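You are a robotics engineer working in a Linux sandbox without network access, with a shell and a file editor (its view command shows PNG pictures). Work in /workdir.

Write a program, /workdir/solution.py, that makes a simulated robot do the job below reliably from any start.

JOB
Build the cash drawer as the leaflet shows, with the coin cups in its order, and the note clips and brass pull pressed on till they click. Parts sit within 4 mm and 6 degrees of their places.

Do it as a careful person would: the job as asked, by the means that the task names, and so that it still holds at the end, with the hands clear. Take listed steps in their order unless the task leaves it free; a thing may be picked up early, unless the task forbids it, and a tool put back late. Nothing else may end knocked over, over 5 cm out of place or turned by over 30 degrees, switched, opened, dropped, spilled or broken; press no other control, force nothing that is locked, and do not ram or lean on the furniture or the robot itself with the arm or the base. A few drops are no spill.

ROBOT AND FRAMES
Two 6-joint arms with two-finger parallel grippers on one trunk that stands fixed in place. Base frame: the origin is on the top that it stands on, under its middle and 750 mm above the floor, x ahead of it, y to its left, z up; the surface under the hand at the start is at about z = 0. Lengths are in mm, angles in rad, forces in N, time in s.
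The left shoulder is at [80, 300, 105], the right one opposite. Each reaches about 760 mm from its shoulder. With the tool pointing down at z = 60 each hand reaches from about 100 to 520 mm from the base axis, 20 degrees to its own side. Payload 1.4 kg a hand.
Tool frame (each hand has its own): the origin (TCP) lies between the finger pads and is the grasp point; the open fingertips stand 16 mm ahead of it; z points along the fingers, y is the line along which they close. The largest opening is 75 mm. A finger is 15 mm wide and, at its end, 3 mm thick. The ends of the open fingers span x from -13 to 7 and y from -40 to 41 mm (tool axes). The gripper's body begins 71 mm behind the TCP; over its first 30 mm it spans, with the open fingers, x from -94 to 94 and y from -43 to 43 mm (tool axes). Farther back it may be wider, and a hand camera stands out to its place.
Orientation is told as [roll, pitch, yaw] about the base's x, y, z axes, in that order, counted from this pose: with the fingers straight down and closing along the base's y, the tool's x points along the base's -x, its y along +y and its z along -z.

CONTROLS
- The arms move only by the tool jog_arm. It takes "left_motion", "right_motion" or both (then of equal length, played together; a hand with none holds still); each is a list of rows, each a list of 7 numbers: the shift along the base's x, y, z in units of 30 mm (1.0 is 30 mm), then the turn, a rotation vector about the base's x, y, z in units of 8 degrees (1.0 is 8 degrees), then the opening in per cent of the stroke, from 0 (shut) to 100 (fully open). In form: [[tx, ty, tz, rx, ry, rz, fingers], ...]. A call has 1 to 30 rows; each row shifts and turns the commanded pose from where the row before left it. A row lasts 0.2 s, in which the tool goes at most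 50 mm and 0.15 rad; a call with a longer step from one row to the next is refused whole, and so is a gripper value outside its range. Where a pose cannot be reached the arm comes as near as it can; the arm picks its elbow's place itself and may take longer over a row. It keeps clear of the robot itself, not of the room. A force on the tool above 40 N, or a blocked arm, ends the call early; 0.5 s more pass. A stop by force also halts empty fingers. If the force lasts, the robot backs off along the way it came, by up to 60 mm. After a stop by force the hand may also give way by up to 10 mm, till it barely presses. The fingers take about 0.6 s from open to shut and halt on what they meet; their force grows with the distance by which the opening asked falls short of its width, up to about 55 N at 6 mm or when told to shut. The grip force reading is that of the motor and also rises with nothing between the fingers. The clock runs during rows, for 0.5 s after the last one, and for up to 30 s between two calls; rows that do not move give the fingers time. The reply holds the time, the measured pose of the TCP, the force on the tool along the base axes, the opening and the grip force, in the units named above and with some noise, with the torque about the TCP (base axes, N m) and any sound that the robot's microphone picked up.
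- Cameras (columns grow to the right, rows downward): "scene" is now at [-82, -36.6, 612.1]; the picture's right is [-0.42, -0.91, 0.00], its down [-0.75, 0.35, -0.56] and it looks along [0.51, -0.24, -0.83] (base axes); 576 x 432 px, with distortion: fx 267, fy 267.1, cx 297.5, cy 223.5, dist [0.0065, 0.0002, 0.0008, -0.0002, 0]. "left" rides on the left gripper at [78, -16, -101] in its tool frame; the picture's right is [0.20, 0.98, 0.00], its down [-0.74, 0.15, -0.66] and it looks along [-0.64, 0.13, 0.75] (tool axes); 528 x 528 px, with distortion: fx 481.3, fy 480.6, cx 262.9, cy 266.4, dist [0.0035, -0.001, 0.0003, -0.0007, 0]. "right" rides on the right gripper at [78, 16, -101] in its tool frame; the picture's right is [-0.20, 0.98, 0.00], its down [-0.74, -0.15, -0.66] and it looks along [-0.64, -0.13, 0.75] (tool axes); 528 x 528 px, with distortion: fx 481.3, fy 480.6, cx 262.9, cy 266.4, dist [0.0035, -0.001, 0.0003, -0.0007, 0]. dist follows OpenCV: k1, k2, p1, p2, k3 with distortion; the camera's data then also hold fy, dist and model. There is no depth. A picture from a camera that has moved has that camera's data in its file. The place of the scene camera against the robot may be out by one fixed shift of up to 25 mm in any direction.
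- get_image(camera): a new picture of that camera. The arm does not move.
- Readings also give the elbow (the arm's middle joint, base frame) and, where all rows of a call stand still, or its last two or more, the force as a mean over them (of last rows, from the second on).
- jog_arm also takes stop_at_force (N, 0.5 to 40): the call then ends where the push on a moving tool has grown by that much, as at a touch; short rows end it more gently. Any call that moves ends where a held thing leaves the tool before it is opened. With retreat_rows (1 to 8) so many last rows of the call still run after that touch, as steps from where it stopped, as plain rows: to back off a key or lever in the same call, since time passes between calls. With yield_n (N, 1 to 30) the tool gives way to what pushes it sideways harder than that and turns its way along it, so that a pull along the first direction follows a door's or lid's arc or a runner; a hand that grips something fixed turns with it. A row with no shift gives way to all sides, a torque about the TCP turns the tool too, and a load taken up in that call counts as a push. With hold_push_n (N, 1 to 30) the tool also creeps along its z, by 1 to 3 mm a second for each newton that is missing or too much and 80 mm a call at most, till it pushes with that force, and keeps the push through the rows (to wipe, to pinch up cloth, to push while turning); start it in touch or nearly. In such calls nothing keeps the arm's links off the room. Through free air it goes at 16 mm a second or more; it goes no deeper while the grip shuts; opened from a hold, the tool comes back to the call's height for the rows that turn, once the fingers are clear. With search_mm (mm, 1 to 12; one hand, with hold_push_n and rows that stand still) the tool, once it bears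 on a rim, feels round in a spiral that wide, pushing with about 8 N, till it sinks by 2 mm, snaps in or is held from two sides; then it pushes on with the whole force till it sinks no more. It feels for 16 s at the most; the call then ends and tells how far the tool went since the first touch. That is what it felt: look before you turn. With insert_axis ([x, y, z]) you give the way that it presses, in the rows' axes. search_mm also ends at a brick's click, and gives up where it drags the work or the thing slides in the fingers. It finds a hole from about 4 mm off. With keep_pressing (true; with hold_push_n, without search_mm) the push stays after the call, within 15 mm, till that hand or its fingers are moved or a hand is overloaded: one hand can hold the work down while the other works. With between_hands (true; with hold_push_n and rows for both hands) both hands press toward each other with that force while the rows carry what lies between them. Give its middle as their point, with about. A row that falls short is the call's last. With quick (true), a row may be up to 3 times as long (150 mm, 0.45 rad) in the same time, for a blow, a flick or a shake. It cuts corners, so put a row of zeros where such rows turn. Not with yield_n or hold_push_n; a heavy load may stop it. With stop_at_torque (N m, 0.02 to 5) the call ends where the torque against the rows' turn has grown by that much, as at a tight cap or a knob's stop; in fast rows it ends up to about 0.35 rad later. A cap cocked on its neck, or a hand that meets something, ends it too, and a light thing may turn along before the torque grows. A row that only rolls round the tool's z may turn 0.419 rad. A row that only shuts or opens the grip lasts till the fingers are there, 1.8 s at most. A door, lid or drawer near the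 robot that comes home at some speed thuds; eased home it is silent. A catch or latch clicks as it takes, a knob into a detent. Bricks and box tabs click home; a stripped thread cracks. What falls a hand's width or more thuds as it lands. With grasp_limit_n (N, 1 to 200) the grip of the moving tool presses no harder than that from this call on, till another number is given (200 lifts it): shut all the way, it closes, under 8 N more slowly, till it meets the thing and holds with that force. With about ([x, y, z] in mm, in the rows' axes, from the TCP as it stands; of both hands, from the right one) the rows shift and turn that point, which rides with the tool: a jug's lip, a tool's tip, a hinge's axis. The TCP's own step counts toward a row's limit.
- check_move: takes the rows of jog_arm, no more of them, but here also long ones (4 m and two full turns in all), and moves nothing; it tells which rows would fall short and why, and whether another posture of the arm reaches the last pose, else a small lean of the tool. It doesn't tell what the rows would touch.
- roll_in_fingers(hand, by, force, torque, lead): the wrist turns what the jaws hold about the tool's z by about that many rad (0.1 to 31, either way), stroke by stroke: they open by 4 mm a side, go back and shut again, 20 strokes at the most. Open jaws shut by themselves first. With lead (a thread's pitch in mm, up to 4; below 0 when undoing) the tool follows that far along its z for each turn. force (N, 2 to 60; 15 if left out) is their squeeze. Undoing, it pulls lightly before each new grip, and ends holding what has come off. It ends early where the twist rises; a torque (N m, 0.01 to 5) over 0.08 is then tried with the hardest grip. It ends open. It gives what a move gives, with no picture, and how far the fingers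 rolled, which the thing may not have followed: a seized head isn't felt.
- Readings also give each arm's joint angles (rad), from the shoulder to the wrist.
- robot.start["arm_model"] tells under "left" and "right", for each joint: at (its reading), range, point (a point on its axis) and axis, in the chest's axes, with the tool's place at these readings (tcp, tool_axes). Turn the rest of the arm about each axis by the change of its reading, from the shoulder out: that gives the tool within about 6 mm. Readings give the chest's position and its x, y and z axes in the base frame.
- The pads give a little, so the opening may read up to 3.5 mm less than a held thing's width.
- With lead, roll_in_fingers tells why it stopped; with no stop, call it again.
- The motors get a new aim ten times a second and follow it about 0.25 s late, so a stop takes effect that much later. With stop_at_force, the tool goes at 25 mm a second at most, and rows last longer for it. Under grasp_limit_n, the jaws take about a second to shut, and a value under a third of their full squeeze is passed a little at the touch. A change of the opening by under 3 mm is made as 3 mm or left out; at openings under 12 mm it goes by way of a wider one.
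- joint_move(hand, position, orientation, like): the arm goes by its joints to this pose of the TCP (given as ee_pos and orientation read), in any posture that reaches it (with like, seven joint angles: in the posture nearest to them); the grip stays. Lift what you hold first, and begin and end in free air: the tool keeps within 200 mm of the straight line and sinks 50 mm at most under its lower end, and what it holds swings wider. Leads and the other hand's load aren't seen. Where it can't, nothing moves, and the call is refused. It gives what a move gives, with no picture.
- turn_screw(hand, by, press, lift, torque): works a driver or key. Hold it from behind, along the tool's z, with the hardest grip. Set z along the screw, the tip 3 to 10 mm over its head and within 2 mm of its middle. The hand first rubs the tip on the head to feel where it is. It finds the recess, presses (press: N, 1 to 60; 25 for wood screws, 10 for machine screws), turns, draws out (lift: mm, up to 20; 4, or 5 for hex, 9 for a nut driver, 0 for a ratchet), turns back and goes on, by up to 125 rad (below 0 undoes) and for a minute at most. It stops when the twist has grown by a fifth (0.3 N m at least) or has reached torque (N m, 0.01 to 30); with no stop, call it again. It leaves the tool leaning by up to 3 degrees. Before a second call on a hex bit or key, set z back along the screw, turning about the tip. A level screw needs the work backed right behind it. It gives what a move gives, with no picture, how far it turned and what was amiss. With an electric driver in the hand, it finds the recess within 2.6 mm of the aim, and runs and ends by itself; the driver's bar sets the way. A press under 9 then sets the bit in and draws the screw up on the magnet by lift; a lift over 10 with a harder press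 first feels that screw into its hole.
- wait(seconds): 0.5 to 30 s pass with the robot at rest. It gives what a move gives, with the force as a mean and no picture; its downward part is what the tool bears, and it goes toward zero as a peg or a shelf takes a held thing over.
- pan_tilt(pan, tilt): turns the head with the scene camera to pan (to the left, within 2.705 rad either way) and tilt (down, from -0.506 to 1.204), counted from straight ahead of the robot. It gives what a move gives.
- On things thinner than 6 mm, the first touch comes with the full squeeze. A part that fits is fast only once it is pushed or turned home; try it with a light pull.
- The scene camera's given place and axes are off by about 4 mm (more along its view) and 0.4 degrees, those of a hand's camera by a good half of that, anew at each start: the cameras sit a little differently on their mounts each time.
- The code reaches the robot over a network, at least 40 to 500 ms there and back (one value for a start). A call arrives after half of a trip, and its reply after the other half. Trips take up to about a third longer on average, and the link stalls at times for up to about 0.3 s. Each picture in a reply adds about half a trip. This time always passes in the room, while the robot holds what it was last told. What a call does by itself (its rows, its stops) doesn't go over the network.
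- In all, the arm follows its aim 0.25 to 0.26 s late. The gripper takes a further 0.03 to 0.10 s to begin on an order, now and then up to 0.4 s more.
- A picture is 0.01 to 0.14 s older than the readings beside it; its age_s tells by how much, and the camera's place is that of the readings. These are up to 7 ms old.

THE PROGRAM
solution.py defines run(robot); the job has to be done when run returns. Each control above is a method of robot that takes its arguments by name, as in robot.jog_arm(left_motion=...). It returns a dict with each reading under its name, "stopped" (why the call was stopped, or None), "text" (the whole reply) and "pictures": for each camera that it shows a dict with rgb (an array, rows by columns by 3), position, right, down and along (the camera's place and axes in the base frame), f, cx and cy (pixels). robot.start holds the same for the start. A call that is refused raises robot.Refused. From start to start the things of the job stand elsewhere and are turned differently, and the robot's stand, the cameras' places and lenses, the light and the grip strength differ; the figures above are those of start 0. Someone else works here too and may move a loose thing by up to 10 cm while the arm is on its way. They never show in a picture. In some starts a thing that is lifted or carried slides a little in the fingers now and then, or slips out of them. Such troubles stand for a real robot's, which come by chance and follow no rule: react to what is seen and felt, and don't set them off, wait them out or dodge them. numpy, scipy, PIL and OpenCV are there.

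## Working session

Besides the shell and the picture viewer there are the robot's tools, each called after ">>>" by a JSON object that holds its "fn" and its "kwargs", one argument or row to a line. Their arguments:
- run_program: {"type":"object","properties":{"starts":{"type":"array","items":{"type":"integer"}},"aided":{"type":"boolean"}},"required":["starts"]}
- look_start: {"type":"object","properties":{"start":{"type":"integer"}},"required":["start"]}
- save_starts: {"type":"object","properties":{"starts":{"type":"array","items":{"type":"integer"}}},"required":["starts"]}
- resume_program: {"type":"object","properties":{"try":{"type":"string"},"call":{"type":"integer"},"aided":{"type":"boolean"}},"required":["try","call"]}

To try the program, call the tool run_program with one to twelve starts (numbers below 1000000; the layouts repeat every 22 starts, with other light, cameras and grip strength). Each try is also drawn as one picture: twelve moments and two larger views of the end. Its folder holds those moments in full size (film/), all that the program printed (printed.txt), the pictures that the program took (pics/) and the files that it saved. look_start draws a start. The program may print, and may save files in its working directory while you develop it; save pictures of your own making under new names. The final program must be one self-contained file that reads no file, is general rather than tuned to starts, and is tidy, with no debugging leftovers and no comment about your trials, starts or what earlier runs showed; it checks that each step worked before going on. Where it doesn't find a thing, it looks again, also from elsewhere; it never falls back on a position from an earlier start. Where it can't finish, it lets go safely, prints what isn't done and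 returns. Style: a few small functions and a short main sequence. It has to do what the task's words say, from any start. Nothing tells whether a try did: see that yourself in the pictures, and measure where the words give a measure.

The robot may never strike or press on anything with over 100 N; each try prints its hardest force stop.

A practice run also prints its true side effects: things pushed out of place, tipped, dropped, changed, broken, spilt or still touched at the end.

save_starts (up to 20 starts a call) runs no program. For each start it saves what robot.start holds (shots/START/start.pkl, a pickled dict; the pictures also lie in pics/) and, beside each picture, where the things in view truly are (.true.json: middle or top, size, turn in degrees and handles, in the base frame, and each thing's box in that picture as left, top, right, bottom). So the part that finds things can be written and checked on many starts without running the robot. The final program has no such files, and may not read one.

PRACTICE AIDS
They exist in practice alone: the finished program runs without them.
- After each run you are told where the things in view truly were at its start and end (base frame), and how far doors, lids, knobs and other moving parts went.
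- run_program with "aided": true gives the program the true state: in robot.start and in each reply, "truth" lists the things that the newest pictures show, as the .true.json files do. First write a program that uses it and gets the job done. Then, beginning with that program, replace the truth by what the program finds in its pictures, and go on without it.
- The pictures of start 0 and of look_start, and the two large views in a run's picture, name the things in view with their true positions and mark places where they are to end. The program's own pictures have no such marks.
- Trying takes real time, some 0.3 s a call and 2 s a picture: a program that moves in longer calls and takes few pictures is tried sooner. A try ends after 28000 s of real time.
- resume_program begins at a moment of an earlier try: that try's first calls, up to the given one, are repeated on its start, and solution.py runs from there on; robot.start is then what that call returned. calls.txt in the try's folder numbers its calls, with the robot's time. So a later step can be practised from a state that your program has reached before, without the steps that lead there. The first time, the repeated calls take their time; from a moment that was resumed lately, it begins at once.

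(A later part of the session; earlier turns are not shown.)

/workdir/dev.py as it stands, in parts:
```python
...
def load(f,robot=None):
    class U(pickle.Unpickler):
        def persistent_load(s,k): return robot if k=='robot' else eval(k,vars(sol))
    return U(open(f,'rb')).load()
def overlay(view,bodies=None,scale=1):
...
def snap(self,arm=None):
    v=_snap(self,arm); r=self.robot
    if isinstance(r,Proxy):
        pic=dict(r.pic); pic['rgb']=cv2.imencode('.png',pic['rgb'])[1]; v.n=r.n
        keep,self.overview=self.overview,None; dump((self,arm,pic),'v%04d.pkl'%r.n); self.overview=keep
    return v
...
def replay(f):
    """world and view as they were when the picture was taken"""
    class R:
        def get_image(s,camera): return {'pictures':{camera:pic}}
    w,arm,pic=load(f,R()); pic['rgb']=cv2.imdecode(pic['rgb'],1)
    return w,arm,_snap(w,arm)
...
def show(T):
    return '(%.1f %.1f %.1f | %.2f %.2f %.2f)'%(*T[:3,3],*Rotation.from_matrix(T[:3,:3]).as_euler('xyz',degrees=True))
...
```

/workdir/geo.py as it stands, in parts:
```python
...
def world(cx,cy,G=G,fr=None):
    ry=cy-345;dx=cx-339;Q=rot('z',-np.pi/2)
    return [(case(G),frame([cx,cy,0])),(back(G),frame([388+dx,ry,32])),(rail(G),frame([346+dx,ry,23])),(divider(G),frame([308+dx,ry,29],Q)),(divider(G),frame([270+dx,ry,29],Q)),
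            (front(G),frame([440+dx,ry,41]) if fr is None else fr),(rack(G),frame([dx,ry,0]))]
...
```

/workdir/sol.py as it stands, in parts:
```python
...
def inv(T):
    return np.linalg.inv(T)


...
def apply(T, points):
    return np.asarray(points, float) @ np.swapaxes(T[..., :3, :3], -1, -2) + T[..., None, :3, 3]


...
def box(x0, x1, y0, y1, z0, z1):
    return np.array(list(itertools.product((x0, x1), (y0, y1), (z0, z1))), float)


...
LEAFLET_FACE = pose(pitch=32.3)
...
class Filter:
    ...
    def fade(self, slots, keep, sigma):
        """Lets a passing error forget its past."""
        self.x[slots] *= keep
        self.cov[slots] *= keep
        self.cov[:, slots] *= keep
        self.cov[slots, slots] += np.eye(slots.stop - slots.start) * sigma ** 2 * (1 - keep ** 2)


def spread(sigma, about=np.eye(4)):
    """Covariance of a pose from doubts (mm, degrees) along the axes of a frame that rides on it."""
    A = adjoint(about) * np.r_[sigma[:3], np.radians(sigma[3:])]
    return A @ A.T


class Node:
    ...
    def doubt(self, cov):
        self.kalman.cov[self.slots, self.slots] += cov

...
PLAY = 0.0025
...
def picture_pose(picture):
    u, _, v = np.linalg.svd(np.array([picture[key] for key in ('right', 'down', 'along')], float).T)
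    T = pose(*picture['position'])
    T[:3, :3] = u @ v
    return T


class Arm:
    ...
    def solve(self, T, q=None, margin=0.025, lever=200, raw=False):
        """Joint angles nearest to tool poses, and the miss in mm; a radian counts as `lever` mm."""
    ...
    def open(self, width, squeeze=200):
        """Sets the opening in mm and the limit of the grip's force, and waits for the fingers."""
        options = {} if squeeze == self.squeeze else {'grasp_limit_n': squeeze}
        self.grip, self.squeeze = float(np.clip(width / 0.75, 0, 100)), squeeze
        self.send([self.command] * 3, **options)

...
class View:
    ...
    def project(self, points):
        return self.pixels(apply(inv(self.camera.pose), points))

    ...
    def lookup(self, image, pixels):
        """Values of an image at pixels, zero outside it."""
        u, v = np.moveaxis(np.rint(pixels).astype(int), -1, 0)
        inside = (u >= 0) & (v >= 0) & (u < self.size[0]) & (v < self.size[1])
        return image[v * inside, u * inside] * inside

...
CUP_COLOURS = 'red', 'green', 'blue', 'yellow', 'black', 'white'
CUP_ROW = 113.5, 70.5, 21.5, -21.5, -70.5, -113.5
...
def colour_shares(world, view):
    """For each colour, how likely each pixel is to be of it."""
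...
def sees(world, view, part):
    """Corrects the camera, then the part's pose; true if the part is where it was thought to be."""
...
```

```bash
cd /workdir; cat src/h_handling.py src/i_main.py; cat dev.py
```

```text
# ---------------------------------------------------------------- handling

PECKS = np.array([[np.cos(a), np.sin(a)] for a in np.arange(6) * np.pi / 3])
PECKS = np.r_[PECKS, PECKS[:, ::-1] * 1.75, [[0, 2.8], [0, -2.8], [2.1, 0], [-2.1, 0]]]
SEAT = 5  # a part that is blocked no higher than this is on its seat


def hold(arm, part, grasp):
    """Makes the part ride in the hand, square between the pads."""
    error = to_twist(inv(arm.pose) @ part.pose @ grasp.pose) * [1, 0, 1, 0, 1, 0]
    local = from_twist(error) @ inv(grasp.pose)
    part.put(local, spread([1.5, 0.3, 1.5, 0.7, 1.5, 0.5], inv(local)), arm)
    arm.load, part.sure, part.clicked = part, False, False


def stand_off(world, arm, tool, least):
    """A tool pose drawn back at least so far, and till the fingers can open wide."""
    poses = tool @ np.array([pose(z=-least - more) for more in range(0, 51, 10)])
    q = arm.solve(poses, lever=60)[0]
    return poses[np.min([world.room(arm, q, opening) for opening in (35, 55, 75)], 0).clip(max=4).argmax()]


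def come_over(world, arm, part, tool):
    """Brings the hand to just short of a pose on the part, and makes sure that the part is still there."""
    world.travel(arm, arm.solve(stand_off(world, arm, part.pose @ tool, 55), lever=60)[0])
    for _ in range(3):
        before = part.pose @ tool
        if not sees(world, world.snap(arm), part):
            raise Trouble('it is not where it was')
        if norm(to_twist(inv(before) @ part.pose @ tool) * [1, 1, 1, 60, 60, 60]) < 6:
            break
        arm.line(stand_off(world, arm, part.pose @ tool, 50))
    arm.line(stand_off(world, arm, part.pose @ tool, 30), 10, free=True)
    if not sees(world, world.snap(arm), part):
        raise Trouble('it is not where it was')


def grab(world, arm, part, grasp, skew=SKEWS[0]):
    """Shuts a hand on the part. The grasp stays on the part's list of failed ones till the caller strikes it off."""
    tool = grasp.pose @ skew
    part.failed.append((arm, grasp))
    come_over(world, arm, part, tool)
    arm.open(grasp.width + PLAY_ROOM)
    arm.settle(stand_off(world, arm, part.pose @ tool, 30), 2.5)
    arm.line(part.pose @ tool, 10, free=True)
    arm.settle(part.pose @ tool)
    if norm((inv(part.pose @ tool) @ arm.pose)[:3, 3]) > 5:
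        raise Trouble('the hand does not get to it')
    arm.open(0, grasp.squeeze)
    arm.grasp = grasp
    if not arm.grips():
        raise Trouble(f'the fingers shut to {arm.width} mm')
    hold(arm, part, grasp)


def pick(world, part, leg):
    """Takes the part and lifts it, right out of the drawer if it is in there. If it slides to the fingertips, it is put back."""
    arm, off, place = leg.arm, astray(world, part).mean(0), part.pose
    grab(world, arm, part, leg.grasp, leg.skew)
    arm.line(pose(z=max(28, (part.kind.entry + 10 - off[2]) * (norm(off[:2]) < 10))) @ arm.pose, 10, free=True)
    look_at_load(world, arm)
    if (part.local @ leg.grasp.pose)[2, 3] > 16:
        lower(world, arm, place)
        raise Trouble('it slid in the fingers')
    part.failed.pop()


def pass_over(world, giver, wanted):
    """Hands the load to the other arm, in the cheapest grasp that it can reach; `wanted` holds what each will cost later."""
    part = giver.load
    costs = passing_costs(part.kind)[giver.grasp.number] + wanted
    for grasp in sorted(itertools.compress(part.kind.grasps, costs < np.inf), key=lambda grasp: costs[grasp.number]):
        angles = meeting(world, giver, inv(part.local), grasp)
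        if angles is not None:
            world.travel(giver, angles)
            grab(world, giver.other, part, grasp)
            release(world, giver)
            look_at_load(world, giver.other)
            return part.failed.pop()
    raise Trouble('the hands cannot meet')


def release(world, arm, force=0, back=60):
    """Opens the hand, while it bears down with a force, and backs it away."""
    arm.load = None
    arm.push(force)
    arm.open(arm.width + PLAY_ROOM)
    arm.line(stand_off(world, arm, arm.pose, back), 12, free=True)
    arm.open(75)


def look_at_load(world, arm):
    """Measures how the held part lies in the fingers. That it has slid or swung is believed only if that clearly fits better."""
    part, view, kalman = arm.load, world.snap(arm), world.kalman
    world.orient(view)
    x, cov, best = kalman.x, kalman.cov, None
    for slide, twist in (0.3, 0.1), (4, 0.1), (10, 6):
        kalman.x, kalman.cov = x, cov.copy()
        part.doubt(spread([slide, 0, slide, twist, slide, twist], inv(part.local)))
        share, weight = fit(view, [part])[part]
        if best is None or share > best.share + 0.025 and weight > 8:
            best = SimpleNamespace(share=share, weight=weight, state=(kalman.x, kalman.cov))
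        if best.weight < 8 or slide > 1 and best.share > 0.7:
            break
    kalman.x, kalman.cov = best.state
    if best.share < 0.5 and best.weight > 8:
        raise Trouble('it does not show in the hand')


def lower(world, arm, place):
    """Lowers the held part onto a place just under it, lets go and looks at it."""
    part = arm.load
    arm.line(pose(z=-7) @ place @ inv(part.local), 5)
    error = to_twist(part.pose @ inv(place) @ pose(*place[:2, 3]))
    part.lay(pose(*error[:2], yaw=np.degrees(error[5])) @ pose(*-place[:2, 3]) @ place, [3, 3, 0.3, 0.3, 0.3, 3])
    release(world, arm)
    part.sure, part.failed = sees(world, world.snap(arm), part), []


def set_down(world, arm, place):
    world.travel(arm, arm.solve(pose(z=25) @ place @ inv(arm.load.local), lever=60)[0])
    look_at_load(world, arm)
    lower(world, arm, place)


def aim(world, part, x, y, z, roll=0):
    """The tool pose that holds the part so far off its place."""
    return world.case.pose @ part.goal @ pose(x, y, z, roll) @ inv(part.local)


def astray(world, part):
    """How far the part's corners are off their places, along the case's axes."""
    return apply(inv(world.case.pose) @ part.pose, part.shape.corners) - apply(part.goal, part.shape.corners)


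def offset(world, part):
    """How far the part is off its place: across on average, and upward at its highest corner."""
    off = astray(world, part)
    return np.r_[off[:, :2].mean(0), off[:, 2].max()]


def step_down(world, arm, spot, depth=9):
    """Tries to lower the held part, level, by a step. Boards swing easily, so they are watched all the way."""
    part, before = arm.load, offset(world, arm.load)
    arm.line(aim(world, part, *spot - 0.6 * np.clip(before[:2] - spot, -1.5, 1.5), before[2] - depth), 3)
    if part in world.boards or offset(world, part)[2] > before[2] - depth + 4:
        look_at_load(world, arm)
    return offset(world, part)


def peck(world, arm, spot, height):
    """Lifts the held part off what blocks it at a height, and lowers it again at another spot."""
    over = aim(world, arm.load, *spot, height + 2.5)
    arm.line(over, 3)
    arm.settle(over, 0.7)
    return step_down(world, arm, spot, offset(world, arm.load)[2] - height + 7)


def downhill(world, part):
    """A step towards the lower side of a part that is held up at the other."""
    return np.clip((inv(world.case.pose) @ part.pose)[:2, 2] * np.ptp(part.shape.corners, axis=0)[:2] / 2, -3, 3)


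def has_swung(arm):
    return turn_between(inv(arm.grasp.pose), arm.load.local) > 16


def work_in(world, arm, until=-np.inf):
    """Lowers the held part, and feels about for the way on wherever it is blocked. Returns the height reached."""
    part, shift = arm.load, np.zeros(2)
    height = offset(world, part)[2]
    while height > until:
        way = np.array([part.kind.slack[int(height < part.kind.entry - 8)], 0])
        off, shift = step_down(world, arm, way + shift), shift * 0.6
        if off[2] > height - 3:
            pecks = PECKS * part.kind.stride
            height, pecks = off[2], list(pecks[np.argsort(norm(pecks - downhill(world, part)))])
            off = step_down(world, arm, off[:2], 11) if height > SEAT else off
            while off[2] > height - 3:
                if off[2] < SEAT or not pecks or has_swung(arm):
                    return off[2]
                off = peck(world, arm, way + shift + pecks.pop(0), height)
            shift = off[:2] - way
        height = off[2]
    return height


def wedge_in(world, arm):
    """Dips one bottom edge of a held cup beside its neighbour, if it has one, and shoves that aside with it."""
    part = arm.load
    side = sum(np.sign(gap) for gap in [cup.goal[1, 3] - part.goal[1, 3] for cup in world.cups if cup.fitted] if abs(gap) < 45)
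    if not side or work_in(world, arm, 52) > 52:
        return
    for roll in 12, 8:
        steps = (-4, 42, roll), (-4, 29, roll), (4, 29, roll), (-1, 19, 0)
        tools = np.array([aim(world, part, CUP.slack[1], side * y, z, -side * lean) for y, z, lean in steps])
        q, miss = arm.solve(tools, arm.q)
        if miss.max() < 1 and world.room(arm, q, but=[part]).min() > 2:
            for tool in tools:
                arm.line(tool, 3)
            return


def press(arm):
    """Presses down ever harder, till something clicks."""
    with suppress(Stopped):
        for force in range(8, 41, 4):
            if not arm.clicked:
                arm.push(force)


def line_up(world, arm):
    """Holds the part just over its way in."""
    part = arm.load
    for height in 20, 8:
        arm.line(aim(world, part, part.kind.slack[0], 0, part.kind.entry + height), 4, free=True)
        look_at_load(world, arm)
    arm.settle(aim(world, part, part.kind.slack[0], 0, part.kind.entry + 7), 1.0)


def fit_in(world, arm):
    """Works the held part into its place in the case, lets go and looks at it.

    A board that has swung in the fingers, but is well inside its slots, is left to slide down by itself.
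    """
    part, arm.clicked = arm.load, False
    world.travel(arm, arm.solve(aim(world, part, 0, 0, part.kind.entry + 28), lever=60)[0])
    for last_try in False, False, True:
        line_up(world, arm)
        if part.kind is CUP:
            wedge_in(world, arm)
        height = work_in(world, arm)
        inside = height < SEAT or has_swung(arm) and part in world.boards and height < part.kind.entry - 10
        if inside and norm(offset(world, part)[:2]) < 6:
            break
        if last_try or has_swung(arm):
            raise Trouble('it does not go in')
    if part.kind.clicks:
        press(arm)
    world.case.doubt(spread([0.6, 0.6, 0, 0, 0, 0.2]))
    part.put(part.goal, spread([3, 3, max(1, height / 2), 0.5, 0.5, 0.5]), world.case)
    release(world, arm, 9 * part.kind.clicks)
    part.clicked = arm.clicked
    part.sure = sees(world, world.snap(arm), part) and is_seated(world, part)


def is_seated(world, part):
    """Whether the part is seen at its place; heights are seen less well than the rest."""
    return norm(astray(world, part) * [1, 1, 0.7]).max() < 4 + 2 * part.clicked


def put_away(world, arm):
    """Lifts what a hand holds clear of the drawer and sets it down: on the table, else across the case's walls."""
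    part = arm.load
    places, held = list(free_places(world, part, 60)), skewed(arm.grasp, inv(part.local @ arm.grasp.pose))
    costs = [spot_costs(world, part, place, [held])[world.arms.index(arm), 0] for place in places]
    if part.kind in (BACK, RAIL, FRONT):
        places.append(world.case.pose @ pose(-0.25 * part.goal[0, 3], 0, part.kind.entry) @ part.goal)
        costs.append(99)
    if min(costs, default=np.inf) == np.inf:
        raise Trouble('there is no room to put it down')
    arm.line(pose(z=np.clip(80 - apply(part.pose, part.shape.corners)[:, 2].min(), 0, 75)) @ arm.pose, 6)
    set_down(world, arm, places[np.argmin(costs)])


def recover(world, part):
    """Frees the hands after a mishap, an empty one first."""
    for arm in sorted(world.arms, key=lambda arm: arm.load is not None):
        if arm.load:
            with suppress(Trouble):
                arm.push()
                put_away(world, arm)
        if arm.load:
            arm.load.lay(arm.load.pose, [10, 10, 10, 5, 5, 5])
        if arm.load or not world.is_parked(arm):
            with suppress(Trouble):
                release(world, arm, back=50 * (arm.pose[2, 3] < 100 or arm.other.load is not None))
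    part.sure = False


# ---------------------------------------------------------------- the job

def calibrate(world, arm):
    """Learns an arm's errors from pictures of the fixed things, taken from several sides."""
    marks = [(world.case, [x, y, 30]) for x in (70, -70) for y in (130, -130)]
    marks += [(world.rack, [0, 60, 30]), (world.rack, [-30, -60, 30]), (world.holder, [-30, -50, 30])]
    points = sorted((apply(body.pose, [point])[0] for body, point in marks), key=lambda point: norm(point - arm.points[0] - [220, 0, 0]))
    eyes, good, bad = [], 0, 0
    for point in points[:3] * 6:
        try:
            view = world.look([arm], point, 260 if good else 310, world.bodies, eyes, 18 if good > 1 else 29)
        except Trouble:
            continue
        eyes.append(arm.camera.pose[:3, 3])
        good, bad = (good + 1, 0) if world.orient(view) else (good, bad + 1)
        if good == 5:
            return
        if bad == 2:
            arm.forget()
            good = bad = 0
    raise Trouble(f'the {arm.side} arm could not be calibrated')


def get_ready(world):
    """Finds the station, calibrates the arms and finds every part."""
    for arm in world.arms:
        arm.line(pose(-60, 0, 110) @ arm.pose, 30, free=True)
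    find_station(world)
    for arm in world.arms[::-1]:
        calibrate(world, arm)
    for part in world.boards + [world.pull] + world.clips[::-1]:
        with suppress(Trouble):
            part.sure = confirm(world, part)
    for part in world.parts:
        if not part.sure:
            with suppress(Trouble):
                find(world, part)


def keep_track(world):
    """Looks over the table, and finds again whatever someone has moved."""
    view = world.look_from_above()
    for part in [part for part in world.parts if part.known and has_moved(world, view, part)]:
        part.fitted = False
        locate(world, part)


def carry(world, part, aside=False):
    """Takes a part one leg further: into the drawer, or to a spot on the table."""
    if not part.sure:
        locate(world, part)
    try:
        leg = next_leg(world, part, aside)
    except Trouble:
        find(world, part)
        leg = next_leg(world, part, aside)
    part.sure = False
    pick(world, part, leg)
    for wanted in leg.passes:
        pass_over(world, part.parent, wanted)
    if leg.place is None:
        fit_in(world, part.parent)
    else:
        set_down(world, part.parent, leg.place)


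def advance(world, part):
    """Does the next thing that the part needs."""
    if not part.sure:
        locate(world, part)
    elif not is_seated(world, part) or part.kind.clicks and not part.clicked:
        keep_track(world)
        others = in_the_way(world, part) or hemming_in(world, part)
        carry(world, others[0] if others else part, aside=bool(others))
    else:
        part.put(part.goal, spread([1, 1.5, 0.2, 0.2, 0.2, 1.5] if part.kind is CUP else [0.4, 0.6, 0.2, 0.1, 0.1, 0.1]), world.case)
        part.fitted = True


def install(world, parts):
    """Fits parts one after the other, and starts over with one whenever something goes wrong."""
    while not all(part.fitted for part in parts):
        if parts is world.clips and all(clip.sure for clip in parts):
            share_out_holes(world)
        part = next(part for part in parts if not part.fitted)
        part.patience -= 1
        if part.patience < 0:
            raise Trouble(f'the {part.name} cannot be fitted')
        try:
            advance(world, part)
        except Exception as trouble:
            print(f'{part.name}: {trouble}')
            part.patience -= 8 * isinstance(trouble, Lost)
            recover(world, part)


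def run(robot):
    world = World(robot)
    try:
        get_ready(world)
        install(world, world.boards)
        read_leaflet(world)
        for parts in world.cups, world.clips, [world.pull]:
            install(world, parts)
        keep_track(world)
        install(world, world.parts)
    except Trouble as trouble:
        print('Stopped:', trouble)
    with suppress(Trouble):
        world.park()
    missing = [part.name for part in world.parts if not part.fitted]
    print('Not fitted: ' + ', '.join(missing) if missing else 'The cash drawer is built.')
"""development wrapper: logging, checkpoints, truth"""
import os
os.environ.setdefault('OPENBLAS_NUM_THREADS','1')
import sys,pickle,time,io,copy,numpy as np,cv2
import sol
from sol import *
np.set_printoptions(precision=2,suppress=True,linewidth=200)
REG={id(v):k for k,v in vars(sol).items() if k.isupper() and isinstance(v,(Kind,Shape))}
REG.update({id(g):'%s.grasps[%d]'%(k,i) for k,v in vars(sol).items() if k.isupper() and hasattr(v,'grasps') for i,g in enumerate(v.grasps)})
REG.update({id(v.shape):k+'.shape' for k,v in vars(sol).items() if k.isupper() and hasattr(v,'grasps')})
T0,CAP=time.time(),5400
class TimeUp(BaseException): pass
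class Proxy:
    def __init__(s,robot,n=0): s._r=robot; s.start=robot.start; s.Refused=robot.Refused; s.n=n; s.truth=robot.start.get('truth'); s.t=0; s.pic=None
    def __getattr__(s,k):
        f=getattr(s._r,k)
        def g(**kw):
            if time.time()-T0>CAP or os.path.exists('/workdir/stop') or os.path.exists('stop'): raise TimeUp()
            try: r=f(**kw)
            except s.Refused as e: print('   REFUSED',k,s.n,e); s.n+=1; raise
            s.n+=1
            if isinstance(r,dict):
                if r.get('truth'): s.truth=r['truth']; s.truthn=s.n if k=='get_image' else 0
                s.t=r.get('time_s',s.t)
                if k=='get_image': s.pic=r['pictures'][kw['camera']]; s.picn=s.n; s.cam=kw['camera']
                elif k in('jog_arm','joint_move'):
                    extra=[l for l in r['text'].split('\n') if l and not l.startswith(('left_','right_','left j','right j','chest','head','time_s'))]
                    if extra: print('   [%d] %s'%(s.n,' / '.join(extra)[:300]))
            return r
        return g
View.__getstate__=lambda s:{**vars(s),'maps':{}}
class P(pickle.Pickler):
    def persistent_id(s,o):
        if isinstance(o,Proxy) or type(o).__name__=='R': return 'robot'
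        return REG.get(id(o))
def dump(o,f):
    with open(f,'wb') as h: P(h).dump(o)
def load(f,robot=None):
    class U(pickle.Unpickler):
        def persistent_load(s,k): return robot if k=='robot' else eval(k,vars(sol))
    return U(open(f,'rb')).load()
def overlay(view,bodies=None,scale=1):
    im=cv2.resize(view.rgb,None,fx=scale,fy=scale,interpolation=cv2.INTER_CUBIC)
    m=cv2.resize(view.open,None,fx=scale,fy=scale,interpolation=cv2.INTER_NEAREST)==0; im[m]=im[m]//2+[40,0,0]
    bodies=bodies or [n for n,_ in view.scene if isinstance(n,Body) and n.known]
    if bodies:
        o=view.outline(bodies,piece=8)
        for uv,t,w,b in zip(o.pixels,o.along,o.weight,o.body):
            p,q=[tuple(np.round(((uv+k*t*.55+.5)*scale-.5)*16).astype(int)) for k in(-1,1)]
            cv2.line(im,p,q,(0,255,0) if bodies[b].sure else (255,0,255),1,cv2.LINE_AA,4)
    return im if view.size[0]!=view.size[1] else im[::-1,::-1]
S=SimpleNamespace(world=None,quiet=False)
_fit,_snap=sol.fit,World.snap
def snap(self,arm=None):
    v=_snap(self,arm); r=self.robot
    if isinstance(r,Proxy):
        pic=dict(r.pic); pic['rgb']=cv2.imencode('.png',pic['rgb'])[1]; v.n=r.n
        keep,self.overview=self.overview,None; dump((self,arm,pic),'v%04d.pkl'%r.n); self.overview=keep
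    return v
def fit(view,bodies,*a,**k):
    t=time.time(); before=view.camera.pose; loc={b:b.local for b in bodies}; out=_fit(view,bodies,*a,**k)
    d=to_twist(inv(before)@view.camera.pose); n=getattr(view,'n',0)
    def moved(b):
        e=to_twist(inv(loc[b])@b.local); return '' if norm(e[:3])<.5 and norm(e[3:])<.01 else ' d%.1f/%.1f'%(norm(e[:3]),np.degrees(norm(e[3:])))
    if not S.quiet: print('  fit %d cam %.1fmm %.2fdeg %.1fs '%(n,norm(d[:3]),np.degrees(norm(d[3:])),time.time()-t)+', '.join('%s %.2f/%d%s'%(b.name[:7],s,w,moved(b)) for b,(s,w) in out.items() if w>1))
    if n and S.quiet!=2: cv2.imwrite('o%04d.jpg'%n,overlay(view)[...,::-1],[1,92])
    return out
sol.fit=fit; World.snap=snap
def replay(f):
    """world and view as they were when the picture was taken"""
    class R:
        def get_image(s,camera): return {'pictures':{camera:pic}}
    w,arm,pic=load(f,R()); pic['rgb']=cv2.imdecode(pic['rgb'],1)
    return w,arm,_snap(w,arm)
def checkpoint(w,tag,extra=None):
    dump((w,extra),'ck%04d.pkl'%w.robot.n); print('CHECKPOINT',tag,w.robot.n,'t=%.0f'%w.robot.t)
def resume(robot,run,n):
    w,e=load('/workdir/runs/%s/ck%04d.pkl'%(run,n),Proxy(robot,n)); S.world=w
    return w,e
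def show(T):
    return '(%.1f %.1f %.1f | %.2f %.2f %.2f)'%(*T[:3,3],*Rotation.from_matrix(T[:3,:3]).as_euler('xyz',degrees=True))
def calib(a):
    x=a.kalman.x; print(' ',a.side,'b',x[a.shift],'d',np.degrees(x[a.offset]),'k',x[a.scale]*100,'mount',x[a.camera.slots]*[1,1,1,57,57,57])
def truth_pose(t):
    T=pose(*t['centre'],yaw=t['yaw']+90); n=t['name']
    if 'cup' in n: return T@pose(z=-27)
    if 'clip' in n: return T@pose(39,0,17.5)
    if 'pull' in n: return T@pose(6.2,0,7)
    if 'divider' in n: return T@pose(yaw=-90)
    return T
def seed(w,things):
    """places from the truth"""
    by=lambda k:[t for t in things if k in t['name']]
    d=min(by('divider'),key=lambda t:t['centre'][0])['centre']; cx,cy=d[0]+69,d[1]+345
    w.jig.lay(pose(cx,cy),[.01,.01,.01,0,0,0]); w.case.lay(pose(cx,cy),[.1,.1,.01,0,0,.02],w.jig); w.rack.lay(pose(cx+21,cy-345),[3,3,.01,0,0,.5]); w.holder.lay(pose(cx+127,cy+315),[3,3,.01,0,0,.5])
    w.leaflet.lay(pose(cx+180,cy-240),[1,1,0,0,0,1])
    for b,t in zip(w.boards,by('back')+by('rail')+by('divider')+by('front')):
        b.lay(truth_pose(t),[.7,2,.1,.1,1,.3],w.rack if abs(t['centre'][1]-cy+345)<10 and t['centre'][0]>cx-100 else None)
    for b,t in list(zip(w.cups,by('cup')))+list(zip(w.clips,by('clip')))+list(zip([w.pull],by('pull'))):
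        T=truth_pose(t)
        if b.kind is CLIP and t['centre'][2]<16: T=pose(*t['centre'],yaw=t['yaw']+90)@pose(roll=90)@pose(39,0,17.5)
        b.lay(T,[4,4,.3,.3,.3,4])
    for b in w.bodies: b.sure=b.known

LOG=[]
_follow=Arm.follow
def follow(a,way,speed=40,force=np.zeros(3),still=1,free=False):
    q0=a.q
    try: out=_follow(a,way,speed,force,still,free)
    except Trouble: print('FOLLOW FAILED from',q0,'to',way[-1],'at',a.q,'cmd',a.command,show(a.pose)); raise
    return out
Arm.follow=follow
def wrap(name,before=None,after=None):
    f=getattr(sol,name)
    def g(*a,**k):
        if before: before(*a,**k)
        out=f(*a,**k)
        if after: after(out,*a,**k)
        return out
    setattr(sol,name,g); globals()[name]=g
def off(w,p): return show(inv(w.case.pose@p.goal)@p.pose) if p.goal is not None else ''
def at(w): return '[%d]'%w.robot.n if isinstance(w.robot,Proxy) else ''
KEY={'back board':'back','cross rail':'rail','oak front':'front','brass pull':'pull','note clip':'clip','divider':'divider'}
def err(w,p):
    '''truth minus estimate, from the newest picture'''
    r=w.robot
    if not getattr(r,'truth',None) or getattr(r,'truthn',0)!=r.n: return ''
    ts=[t for t in r.truth if KEY.get(p.name,'cup') in t['name']]
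    if not ts: return 'T none'
    t=min(ts,key=lambda t:norm(t['centre']-p.middle)); yaw=np.degrees(np.arctan2(p.pose[1,0],p.pose[0,0]))-(0 if p.kind is DIVIDER else 90)
    return 'T(%.1f %.1f %.1f|%.0f t%d) C(%.1f %.1f)'%(*(t['centre']-p.middle),(t['yaw']-yaw+90)%180-90,t['tilt'],w.case.pose[0,3]-339,(w.case.pose[1,3]+40)%50-25)
def timed(name,say):
    f=getattr(sol,name)
    def g(*a,**k):
        t=time.time(); out=f(*a,**k); print(say(out,*a,**k),'%.0fs'%(time.time()-t)); return out
    setattr(sol,name,g); globals()[name]=g
def tilt(T): return np.degrees(np.arccos(np.clip(-T[2,2],-1,1)))
timed('next_leg',lambda l,w,p,aside=False:'LEG %s %s %s grasp %d w%d c%.1f tilt %.0f skew %d -> %s'%(p.name,'ASIDE'*aside,l.arm.side,l.grasp.number,l.grasp.width,l.grasp.cost,tilt(p.pose@l.grasp.pose),[s is l.skew for s in SKEWS].index(True),'PASS '*len(l.passes)+('home tilt %.0f'%tilt(w.case.pose@p.goal@l.grasp.pose) if l.place is None else show(l.place))))
wrap('look_at_load',None,lambda o,w,a:print('   in hand',at(w),show(a.load.local@a.grasp.pose),'off',off(w,a.load),err(w,a.load)))
wrap('hold',lambda a,p,g:print(' hold',at(a),'width',a.width,show(inv(p.pose@g.pose)@a.pose)))
wrap('work_in',None,lambda o,w,a,u=0:print('   WORKED to %.1f'%o,at(w),off(w,a.load)))
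wrap('step_down',None,lambda o,w,a,s,d=9:print('   step',at(w),s,'top %.1f'%o[2],off(w,a.load),'F %.0f %.0f %.0f'%tuple(a.force),err(w,a.load)))
wrap('wedge_in',None,lambda o,w,a:print('   wedged',at(w),off(w,a.load),'F %.0f %.0f %.0f'%tuple(a.force)))
wrap('peck',lambda w,a,s,h:print('   peck',at(w),s))
wrap('come_over',None,lambda o,w,a,p,t:print('   over',at(w),err(w,p)))
wrap('find',lambda w,p:print('find',p.name,at(w)),lambda o,w,p:print('FOUND',p.name,at(w),show(p.pose)))
wrap('calibrate',None,lambda o,w,a:calib(a))
wrap('locate',lambda w,p:print('locate',p.name,at(w)),lambda o,w,p:print('LOCATED',p.name,at(w),show(p.pose)))
wrap('confirm',None,lambda o,w,p:o or print(' NOT CONFIRMED',p.name,at(w)))
wrap('examine',lambda w,p,x,e:print(' examine',x,at(w)))
import traceback
wrap('recover',lambda w,p:(isinstance(sys.exc_info()[1],(Trouble,type(None))) or traceback.print_exc(file=sys.stdout),print('RECOVER',at(w),[(a.side,a.width,bool(a.load)) for a in w.arms]),dump((w,None),'tr%04d.pkl'%w.robot.n)))
wrap('pass_over',lambda w,a,o:print('PASS',at(w)),lambda r,w,a,o:print('PASSED',at(w),a.q,a.other.q))
wrap('meeting',None,lambda q,w,a,T,g,c=None:c or print('  meeting grasp %d %s'%([x is g for x in a.load.kind.grasps].index(True),q)))
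wrap('read_leaflet',None,lambda o,w:(setattr(w,'read',True),print('LEAFLET',[c.colour for c in sorted(w.cups,key=lambda c:-c.goal[1,3])],at(w))))
wrap('has_moved',None,lambda o,w,v,p:o and print('HAS MOVED',p.name,at(w)))
wrap('get_ready',None,lambda o,w:checkpoint(w,'ready'))
wrap('advance',None,lambda o,w,p:p.fitted and checkpoint(w,'FITTED '+p.name))
wrap('fit_in',lambda w,a:setattr(S,'p',a.load),lambda o,w,a:print(' PLACED',at(w),S.p.sure,S.p.clicked,off(w,S.p),'%.1f'%norm(astray(w,S.p)).max(),err(w,S.p)))
_wp=sol.weigh_poses
def weigh_poses(w,v,p,*a):
    q=S.quiet; S.quiet=2
    try: tr=_wp(w,v,p,*a)
    finally: S.quiet=q
    if tr and not q:
        second=max([x.score for x in tr if apart(p,x.pose,tr[0].pose)>10],default=0)
        print('  weigh %d %.2f/%d score %d rival %d'%(getattr(v,'n',0),tr[0].share,tr[0].weight,tr[0].score,second),show(tr[0].pose),'' if looks_right(w,v,p,tr[0].pose) else 'COLOUR')
    return tr
sol.weigh_poses=weigh_poses
_tb=sol.try_board
def try_board(*a):
    q=S.quiet; S.quiet=2
    try: t=_tb(*a)
    finally: S.quiet=q
    if t.score>8*len(a[1]) and not q: print('  board %d views %.2f/%d score %d'%(len(a[1]),t.share,t.weight,t.score),show(t.pose))
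    return t
sol.try_board=try_board
wrap('examine_board',lambda w,p,x,e:print(' examine board',x,at(w)))
_tp=sol.try_pose
def try_pose(*a,**k):
    q=S.quiet; S.quiet=2
    try: return _tp(*a,**k)
    finally: S.quiet=q
sol.try_pose=try_pose
_push=Arm.push
def push(a,force=0):
    _push(a,force)
    if force: print('   press',at(a),force,off(S.world,a.load) if a.load else show(a.pose),'F',a.force)
Arm.push=push
_travel=World.travel
def travel(w,a,goal,**k):
    try: return _travel(w,a,goal,**k)
    except Trouble as e:
        print('TRAVEL FAILED',e,at(w),a.side,a.q,show(a.pose),'->',goal,show(a.forward(goal)),'room',w.room(a,np.array([a.q,goal])))
        if isinstance(w.robot,Proxy): dump((w,a,goal),'travel%d.pkl'%w.robot.n)
        raise
World.travel=travel
_init=World.__init__
def init(w,r): _init(w,r); S.world=w
World.__init__=init
def main(robot):
    import traceback
    out=sys.stdout; sys.stdout=open('log.txt','w',buffering=1); t0=time.time()
    try:
        if os.path.exists('/workdir/from.txt'):
            r,f=[l.split() for l in open('/workdir/from.txt') if l.split()[0].split('start')[1]==os.getcwd().split('start')[1].split('_')[0]][0]; robot=Proxy(robot,int(f[2:])); w,_=load('/workdir/runs/%s/%s.pkl'%(r,f),robot); S.world=w
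            sol.World=lambda r:(setattr(sol,'World',World),w)[1]; sol.get_ready=lambda w:f[:2]=='tr' and sol.recover(w,[p for p in w.parts if not p.fitted][0])
            for b in w.bodies: b.patience=26
            if hasattr(w,'read'): sol.read_leaflet=lambda w:0
        else: robot=Proxy(robot)
        if os.path.exists('/workdir/hook.py'): exec(open('/workdir/hook.py').read(),globals())
        sol.run(robot)
    except TimeUp: print('TIME UP')
    except Exception: traceback.print_exc(file=sys.stdout)
    print('END t=%.0f calls=%d real=%.0f cpu=%.0f mem=%d'%(robot.t,robot.n,time.time()-t0,time.process_time(),__import__('resource').getrusage(0).ru_maxrss/1024))
    sys.stdout=out; print(''.join(open('log.txt').readlines()[-2:]))
```

```bash
cd /workdir; ls runs/053_start220 | head; ls runs/053_start220/pics | wc -l; cat runs/053_start220/printed.txt; tail -30 runs/053_start220/calls.txt | cut -c1-200; ls runs/053_start220/pics | tail -24; cat runs/053_start220/pics/353_right.json; grep -n -A12 "FITTED oak" runs/054_start220/log.txt | cut -c1-250
```

```text
calls.txt
film
film.png
pics
printed.txt
solution.py
242
Stopped: the leaflet cannot be read
Not fitted: red cup, green cup, blue cup, yellow cup, black cup, white cup, note clip, note clip, note clip, brass pull
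297 630.8 s get_image
298 633.5 s jog_arm
299 633.6 s get_image
300 636.5 s jog_arm
301 636.6 s get_image
302 639.4 s jog_arm
303 639.4 s get_image
304 642.4 s jog_arm
305 642.5 s get_image
306 645.4 s jog_arm
307 645.5 s get_image
308 648.2 s jog_arm
309 648.3 s get_image
310 650.5 s jog_arm
311 651.9 s jog_arm
312 654.7 s jog_arm
313 656.1 s jog_arm
314 656.1 s get_image
315 660.4 s jog_arm
316 660.5 s get_image
317 665.8 s jog_arm
318 665.8 s get_image
319 669.9 s jog_arm
320 670.0 s get_image
321 674.1 s jog_arm
322 674.2 s get_image
323 677.9 s jog_arm
324 678.0 s get_image
325 682.0 s jog_arm
326 682.9 s joint_move
335_right.json
335_right.png
337_right.json
337_right.png
339_right.json
339_right.png
341_right.json
341_right.png
343_right.json
343_right.png
346_right.json
346_right.png
351_right.json
351_right.png
353_right.json
353_right.png
355_right.json
355_right.png
357_right.json
357_right.png
359_right.json
359_right.png
361_right.json
361_right.png
{"position": [256.9, -188.1, 249.7], "right": [0.7677, 0.4752, 0.4299], "down": [-0.1919, -0.4696, 0.8617], "along": [0.6114, -0.7441, -0.2693], "f": 481.3, "cx": 262.9, "cy": 266.4, "fy": 480.6, "dist": [0.0035, -0.001, 0.0003, -0.0007, 0], "model": "radial", "age_s": 0.099}543:CHECKPOINT FITTED oak front 421 t=881
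544-  fit 423 cam 0.4mm 0.28deg 0.3s case 0.73/19, rack 0.80/121, back bo 0.76/8
545-  fit 423 cam 0.2mm 0.02deg 0.1s leaflet 0.81/213 d3.8/2.8
546-LEAFLET ['white', 'yellow', 'red', 'green', 'blue', 'black'] [423]
547-TIME UP
548-END t=887 calls=423 real=1369 cpu=224 mem=259
```

```bash
cd /workdir; python -c "
import cv2,numpy as np
ims=[cv2.imread('runs/053_start220/pics/%d_right.png'%n)[::-1,::-1] for n in (351,353,355,357,359,361)]
cv2.imwrite('tmp/a.png',np.vstack([np.hstack(ims[:3]),np.hstack(ims[3:])]))
"; ls runs/053_start220/pics | grep scene.png; for n in 353 355 357 359 361; do cut -c1-170 runs/053_start220/pics/${n}_right.json; echo; done
```

```text
000_scene.png
010_scene.png
012_scene.png
075_scene.png
082_scene.png
089_scene.png
096_scene.png
103_scene.png
113_scene.png
126_scene.png
173_scene.png
215_scene.png
258_scene.png
305_scene.png
{"position": [256.9, -188.1, 249.7], "right": [0.7677, 0.4752, 0.4299], "down": [-0.1919, -0.4696, 0.8617], "along": [0.6114, -0.7441, -0.2693], "f": 481.3, "cx": 262.9, 

{"position": [219.9, -388.1, 317.1], "right": [-0.0441, 0.9447, -0.325], "down": [0.4259, 0.3119, 0.8493], "along": [0.9037, -0.1011, -0.4161], "f": 481.3, "cx": 262.9, "

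{"position": [301.5, -514.8, 380.6], "right": [-0.6793, 0.5888, -0.4382], "down": [0.2298, 0.7376, 0.6348], "along": [0.697, 0.3305, -0.6364], "f": 481.3, "cx": 262.9, "c

{"position": [174.4, -530.1, 236.8], "right": [-0.0177, 0.9471, 0.3205], "down": [0.361, -0.2929, 0.8855], "along": [0.9324, 0.1313, -0.3367], "f": 481.3, "cx": 262.9, "c

{"position": [236.2, -643.5, 245.5], "right": [-0.6347, 0.7217, -0.2764], "down": [0.0516, 0.3963, 0.9167], "along": [0.7711, 0.5675, -0.2887], "f": 481.3, "cx": 262.9, "
```

View /workdir/tmp/a.png

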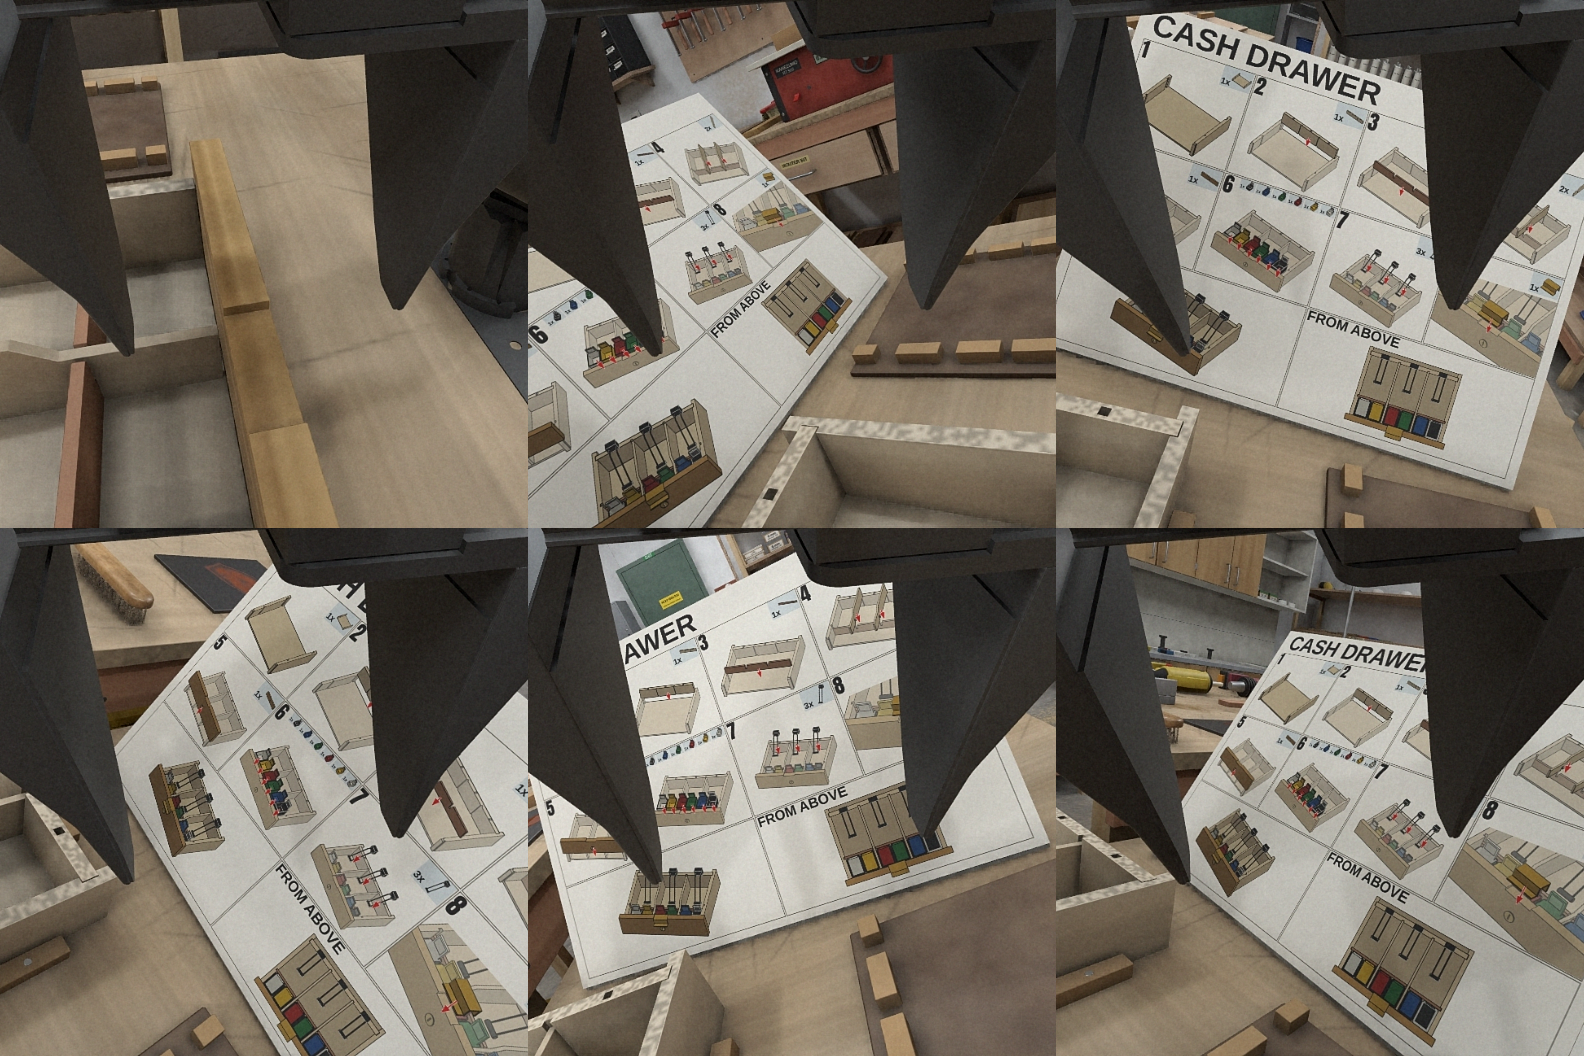

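```bash
cd /workdir; cat > y1.py <<'E'
from dev import *
import json
w,arm,v=replay('runs/054_start220/v0423.pkl')
print(show(w.leaflet.pose),show(inv(w.jig.pose)@w.leaflet.pose),w.table_colours)
def read(world,view):
    colours=list(CUP_COLOURS)
    shares, readings = colour_shares(world, view), []
    for dy, dz in itertools.product(range(-6, 7, 2), repeat=2):
        patches = [box(0, 0, -3, 3, -4, 4) + [0, -99 + 0.288 * y + dy, 27 + dz] for y in CUP_ROW]
        pixels = view.project(apply(world.leaflet.pose @ LEAFLET_FACE, patches))
        match = np.array([view.lookup(shares[colour] * view.open, pixels).mean(1) for colour in colours]).T
        order = linear_sum_assignment(-match)[1]
        readings.append((np.sqrt(match[range(6), order]).mean(), [colours[k] for k in order],dy,dz,list(match[range(6), order].round(2))))
    return max(readings)
w.leaflet.doubt(spread([3, 3, 1, 1, 1, 1])); print(sees(w,v,w.leaflet),read(w,v),w.table_colours); print(show(w.leaflet.pose))
w,arm,v=replay('runs/054_start220/v0423.pkl')
ims=[]
for n in 353,355,357,359,361:
    pic=json.load(open('runs/053_start220/pics/%d_right.json'%n)); pic['rgb']=cv2.imread('runs/053_start220/pics/%d_right.png'%n)[...,::-1].copy()
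    class R:
        def get_image(s,camera): return {'pictures':{camera:pic}}
    w.robot=R()
    q=arm.solve(picture_pose(pic)@inv(arm.mount),raw=True,margin=-.2)[0]; w.kalman.fade(arm.play,0,PLAY); arm.q=q
    v=w.snap(arm); w.leaflet.doubt(spread([3, 3, 1, 1, 1, 1]))
    print(n,sees(w,v,w.leaflet),read(w,v),w.table_colours['right'],show(w.leaflet.pose)); ims.append(overlay(v))
cv2.imwrite('tmp/a.png',np.vstack([np.hstack(ims[:3]),np.hstack(ims[2:])])[...,::-1])
E
python y1.py
```

```text
(515.0 -422.3 0.0 | 0.00 0.00 -5.98) (176.1 -208.3 0.0 | 0.00 0.00 -6.01) {<sol.Node object at 0x7fb9d5f246e0>: array([ 4.92,  0.24, -0.04], dtype=float32), <sol.Node object at 0x7fb9d5f10910>: array([ 5.07,  0.23, -0.02], dtype=float32), <sol.Node object at 0x7fb9e5ec47d0>: array([ 5.06,  0.26, -0.04], dtype=float32)}
  fit 0 cam 0.4mm 0.28deg 0.2s case 0.73/19, rack 0.80/121, back bo 0.76/8
  fit 0 cam 0.2mm 0.02deg 0.1s leaflet 0.81/213 d3.8/2.8
True (np.float32(0.83282036), ['white', 'yellow', 'red', 'green', 'blue', 'black'], -4, 2, [np.float32(0.9), np.float32(0.07), np.float32(1.0), np.float32(1.0), np.float32(1.0), np.float32(0.62)]) {<sol.Node object at 0x7fb9d5f246e0>: array([ 4.95,  0.28, -0.04], dtype=float32), <sol.Node object at 0x7fb9d5f10910>: array([ 5.07,  0.23, -0.02], dtype=float32), <sol.Node object at 0x7fb9e5ec47d0>: array([ 5.06,  0.26, -0.04], dtype=float32)}
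(516.7 -418.9 0.4 | -0.50 -2.73 -6.17)
  fit 0 cam 1.2mm 0.43deg 0.2s case 0.82/74, rack 0.77/117, back bo 0.79/28
  fit 0 cam 0.1mm 0.01deg 0.1s leaflet 0.81/209 d0.9/2.8Traceback (most recent call last):
  File "/workdir/y1.py", line 25, in <module>
    print(n,sees(w,v,w.leaflet),read(w,v),w.table_colours['right'],show(w.leaflet.pose)); ims.append(overlay(v))
                                          ~~~~~~~~~~~~~~~^^^^^^^^^
KeyError: 'right'
```

```bash
cd /workdir; sed -i "s/w.table_colours\['right'\]/w.table_colours[arm.camera]/; s/list(match\[range(6), order\].round(2))/str(match[range(6), order].round(2))/" y1.py; python y1.py | cut -c1-260
```

```text
(515.0 -422.3 0.0 | 0.00 0.00 -5.98) (176.1 -208.3 0.0 | 0.00 0.00 -6.01) {<sol.Node object at 0x7f6d2be806e0>: array([ 4.92,  0.24, -0.04], dtype=float32), <sol.Node object at 0x7f6d2be70910>: array([ 5.07,  0.23, -0.02], dtype=float32), <sol.Node object at 0
  fit 0 cam 0.4mm 0.28deg 0.2s case 0.73/19, rack 0.80/121, back bo 0.76/8
  fit 0 cam 0.2mm 0.02deg 0.1s leaflet 0.81/213 d3.8/2.8
True (np.float32(0.83282036), ['white', 'yellow', 'red', 'green', 'blue', 'black'], -4, 2, '[0.9  0.07 1.   1.   1.   0.62]') {<sol.Node object at 0x7f6d2be806e0>: array([ 4.95,  0.28, -0.04], dtype=float32), <sol.Node object at 0x7f6d2be70910>: array([ 5.07, 
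(516.7 -418.9 0.4 | -0.50 -2.73 -6.17)
  fit 0 cam 1.2mm 0.43deg 0.2s case 0.82/74, rack 0.77/117, back bo 0.79/28
  fit 0 cam 0.1mm 0.01deg 0.1s leaflet 0.81/209 d0.9/2.8
353 True (np.float32(0.8120935), ['white', 'yellow', 'red', 'green', 'blue', 'black'], -2, 2, '[0.76 0.02 1.   0.98 1.   0.77]') [ 4.97  0.27 -0.04] (515.6 -421.6 -0.0 | -0.33 -2.74 -5.55)
  fit 0 cam 0.6mm 0.30deg 0.2s jig 0.41/5, case 0.77/30, rack 0.74/45, back bo 0.80/29
  fit 0 cam 0.3mm 0.02deg 0.1s leaflet 0.79/249 d4.2/0.8
355 True (np.float32(0.86393976), ['white', 'yellow', 'red', 'green', 'blue', 'black'], -2, 2, '[0.85 0.09 0.99 1.   1.   0.93]') [ 4.9   0.28 -0.04] (516.5 -418.0 -1.8 | 0.14 -3.32 -5.19)
  fit 0 cam 1.2mm 0.29deg 0.2s jig 0.75/13, case 0.76/20, rack 0.72/24, back bo 0.65/17, divider 0.62/4
  fit 0 cam 0.4mm 0.03deg 0.1s leaflet 0.81/241 d3.6/0.3
357 True (np.float32(0.6876526), ['white', 'yellow', 'red', 'green', 'blue', 'black'], 0, 4, '[0.43 0.05 0.65 0.97 0.99 0.21]') [ 4.91  0.27 -0.04] (513.9 -415.7 -2.7 | 0.03 -3.47 -5.45)
  fit 0 cam 1.0mm 0.24deg 0.2s jig 0.43/4, case 0.83/29, rack 0.81/66, back bo 0.83/27, divider 0.68/6
  fit 0 cam 0.1mm 0.01deg 0.1s leaflet 0.79/245 d4.6/0.9
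359 True (np.float32(0.7103811), ['white', 'yellow', 'red', 'green', 'blue', 'black'], -2, 0, '[0.91 0.02 0.99 0.99 0.49 0.24]') [ 4.96  0.28 -0.04] (517.9 -415.6 -0.5 | 0.38 -2.94 -4.82)
  fit 0 cam 1.8mm 0.45deg 0.2s jig 0.78/14, case 0.81/19, rack 0.72/35, back bo 0.83/30, divider 0.85/6
  fit 0 cam 0.1mm 0.01deg 0.1s leaflet 0.79/224 d3.1/0.7
361 True (np.float32(0.8459665), ['white', 'yellow', 'red', 'green', 'blue', 'black'], -2, 2, '[0.89 0.03 1.   1.   1.   0.93]') [ 4.88  0.28 -0.04] (516.9 -412.6 -0.8 | 0.11 -2.93 -5.42)
```

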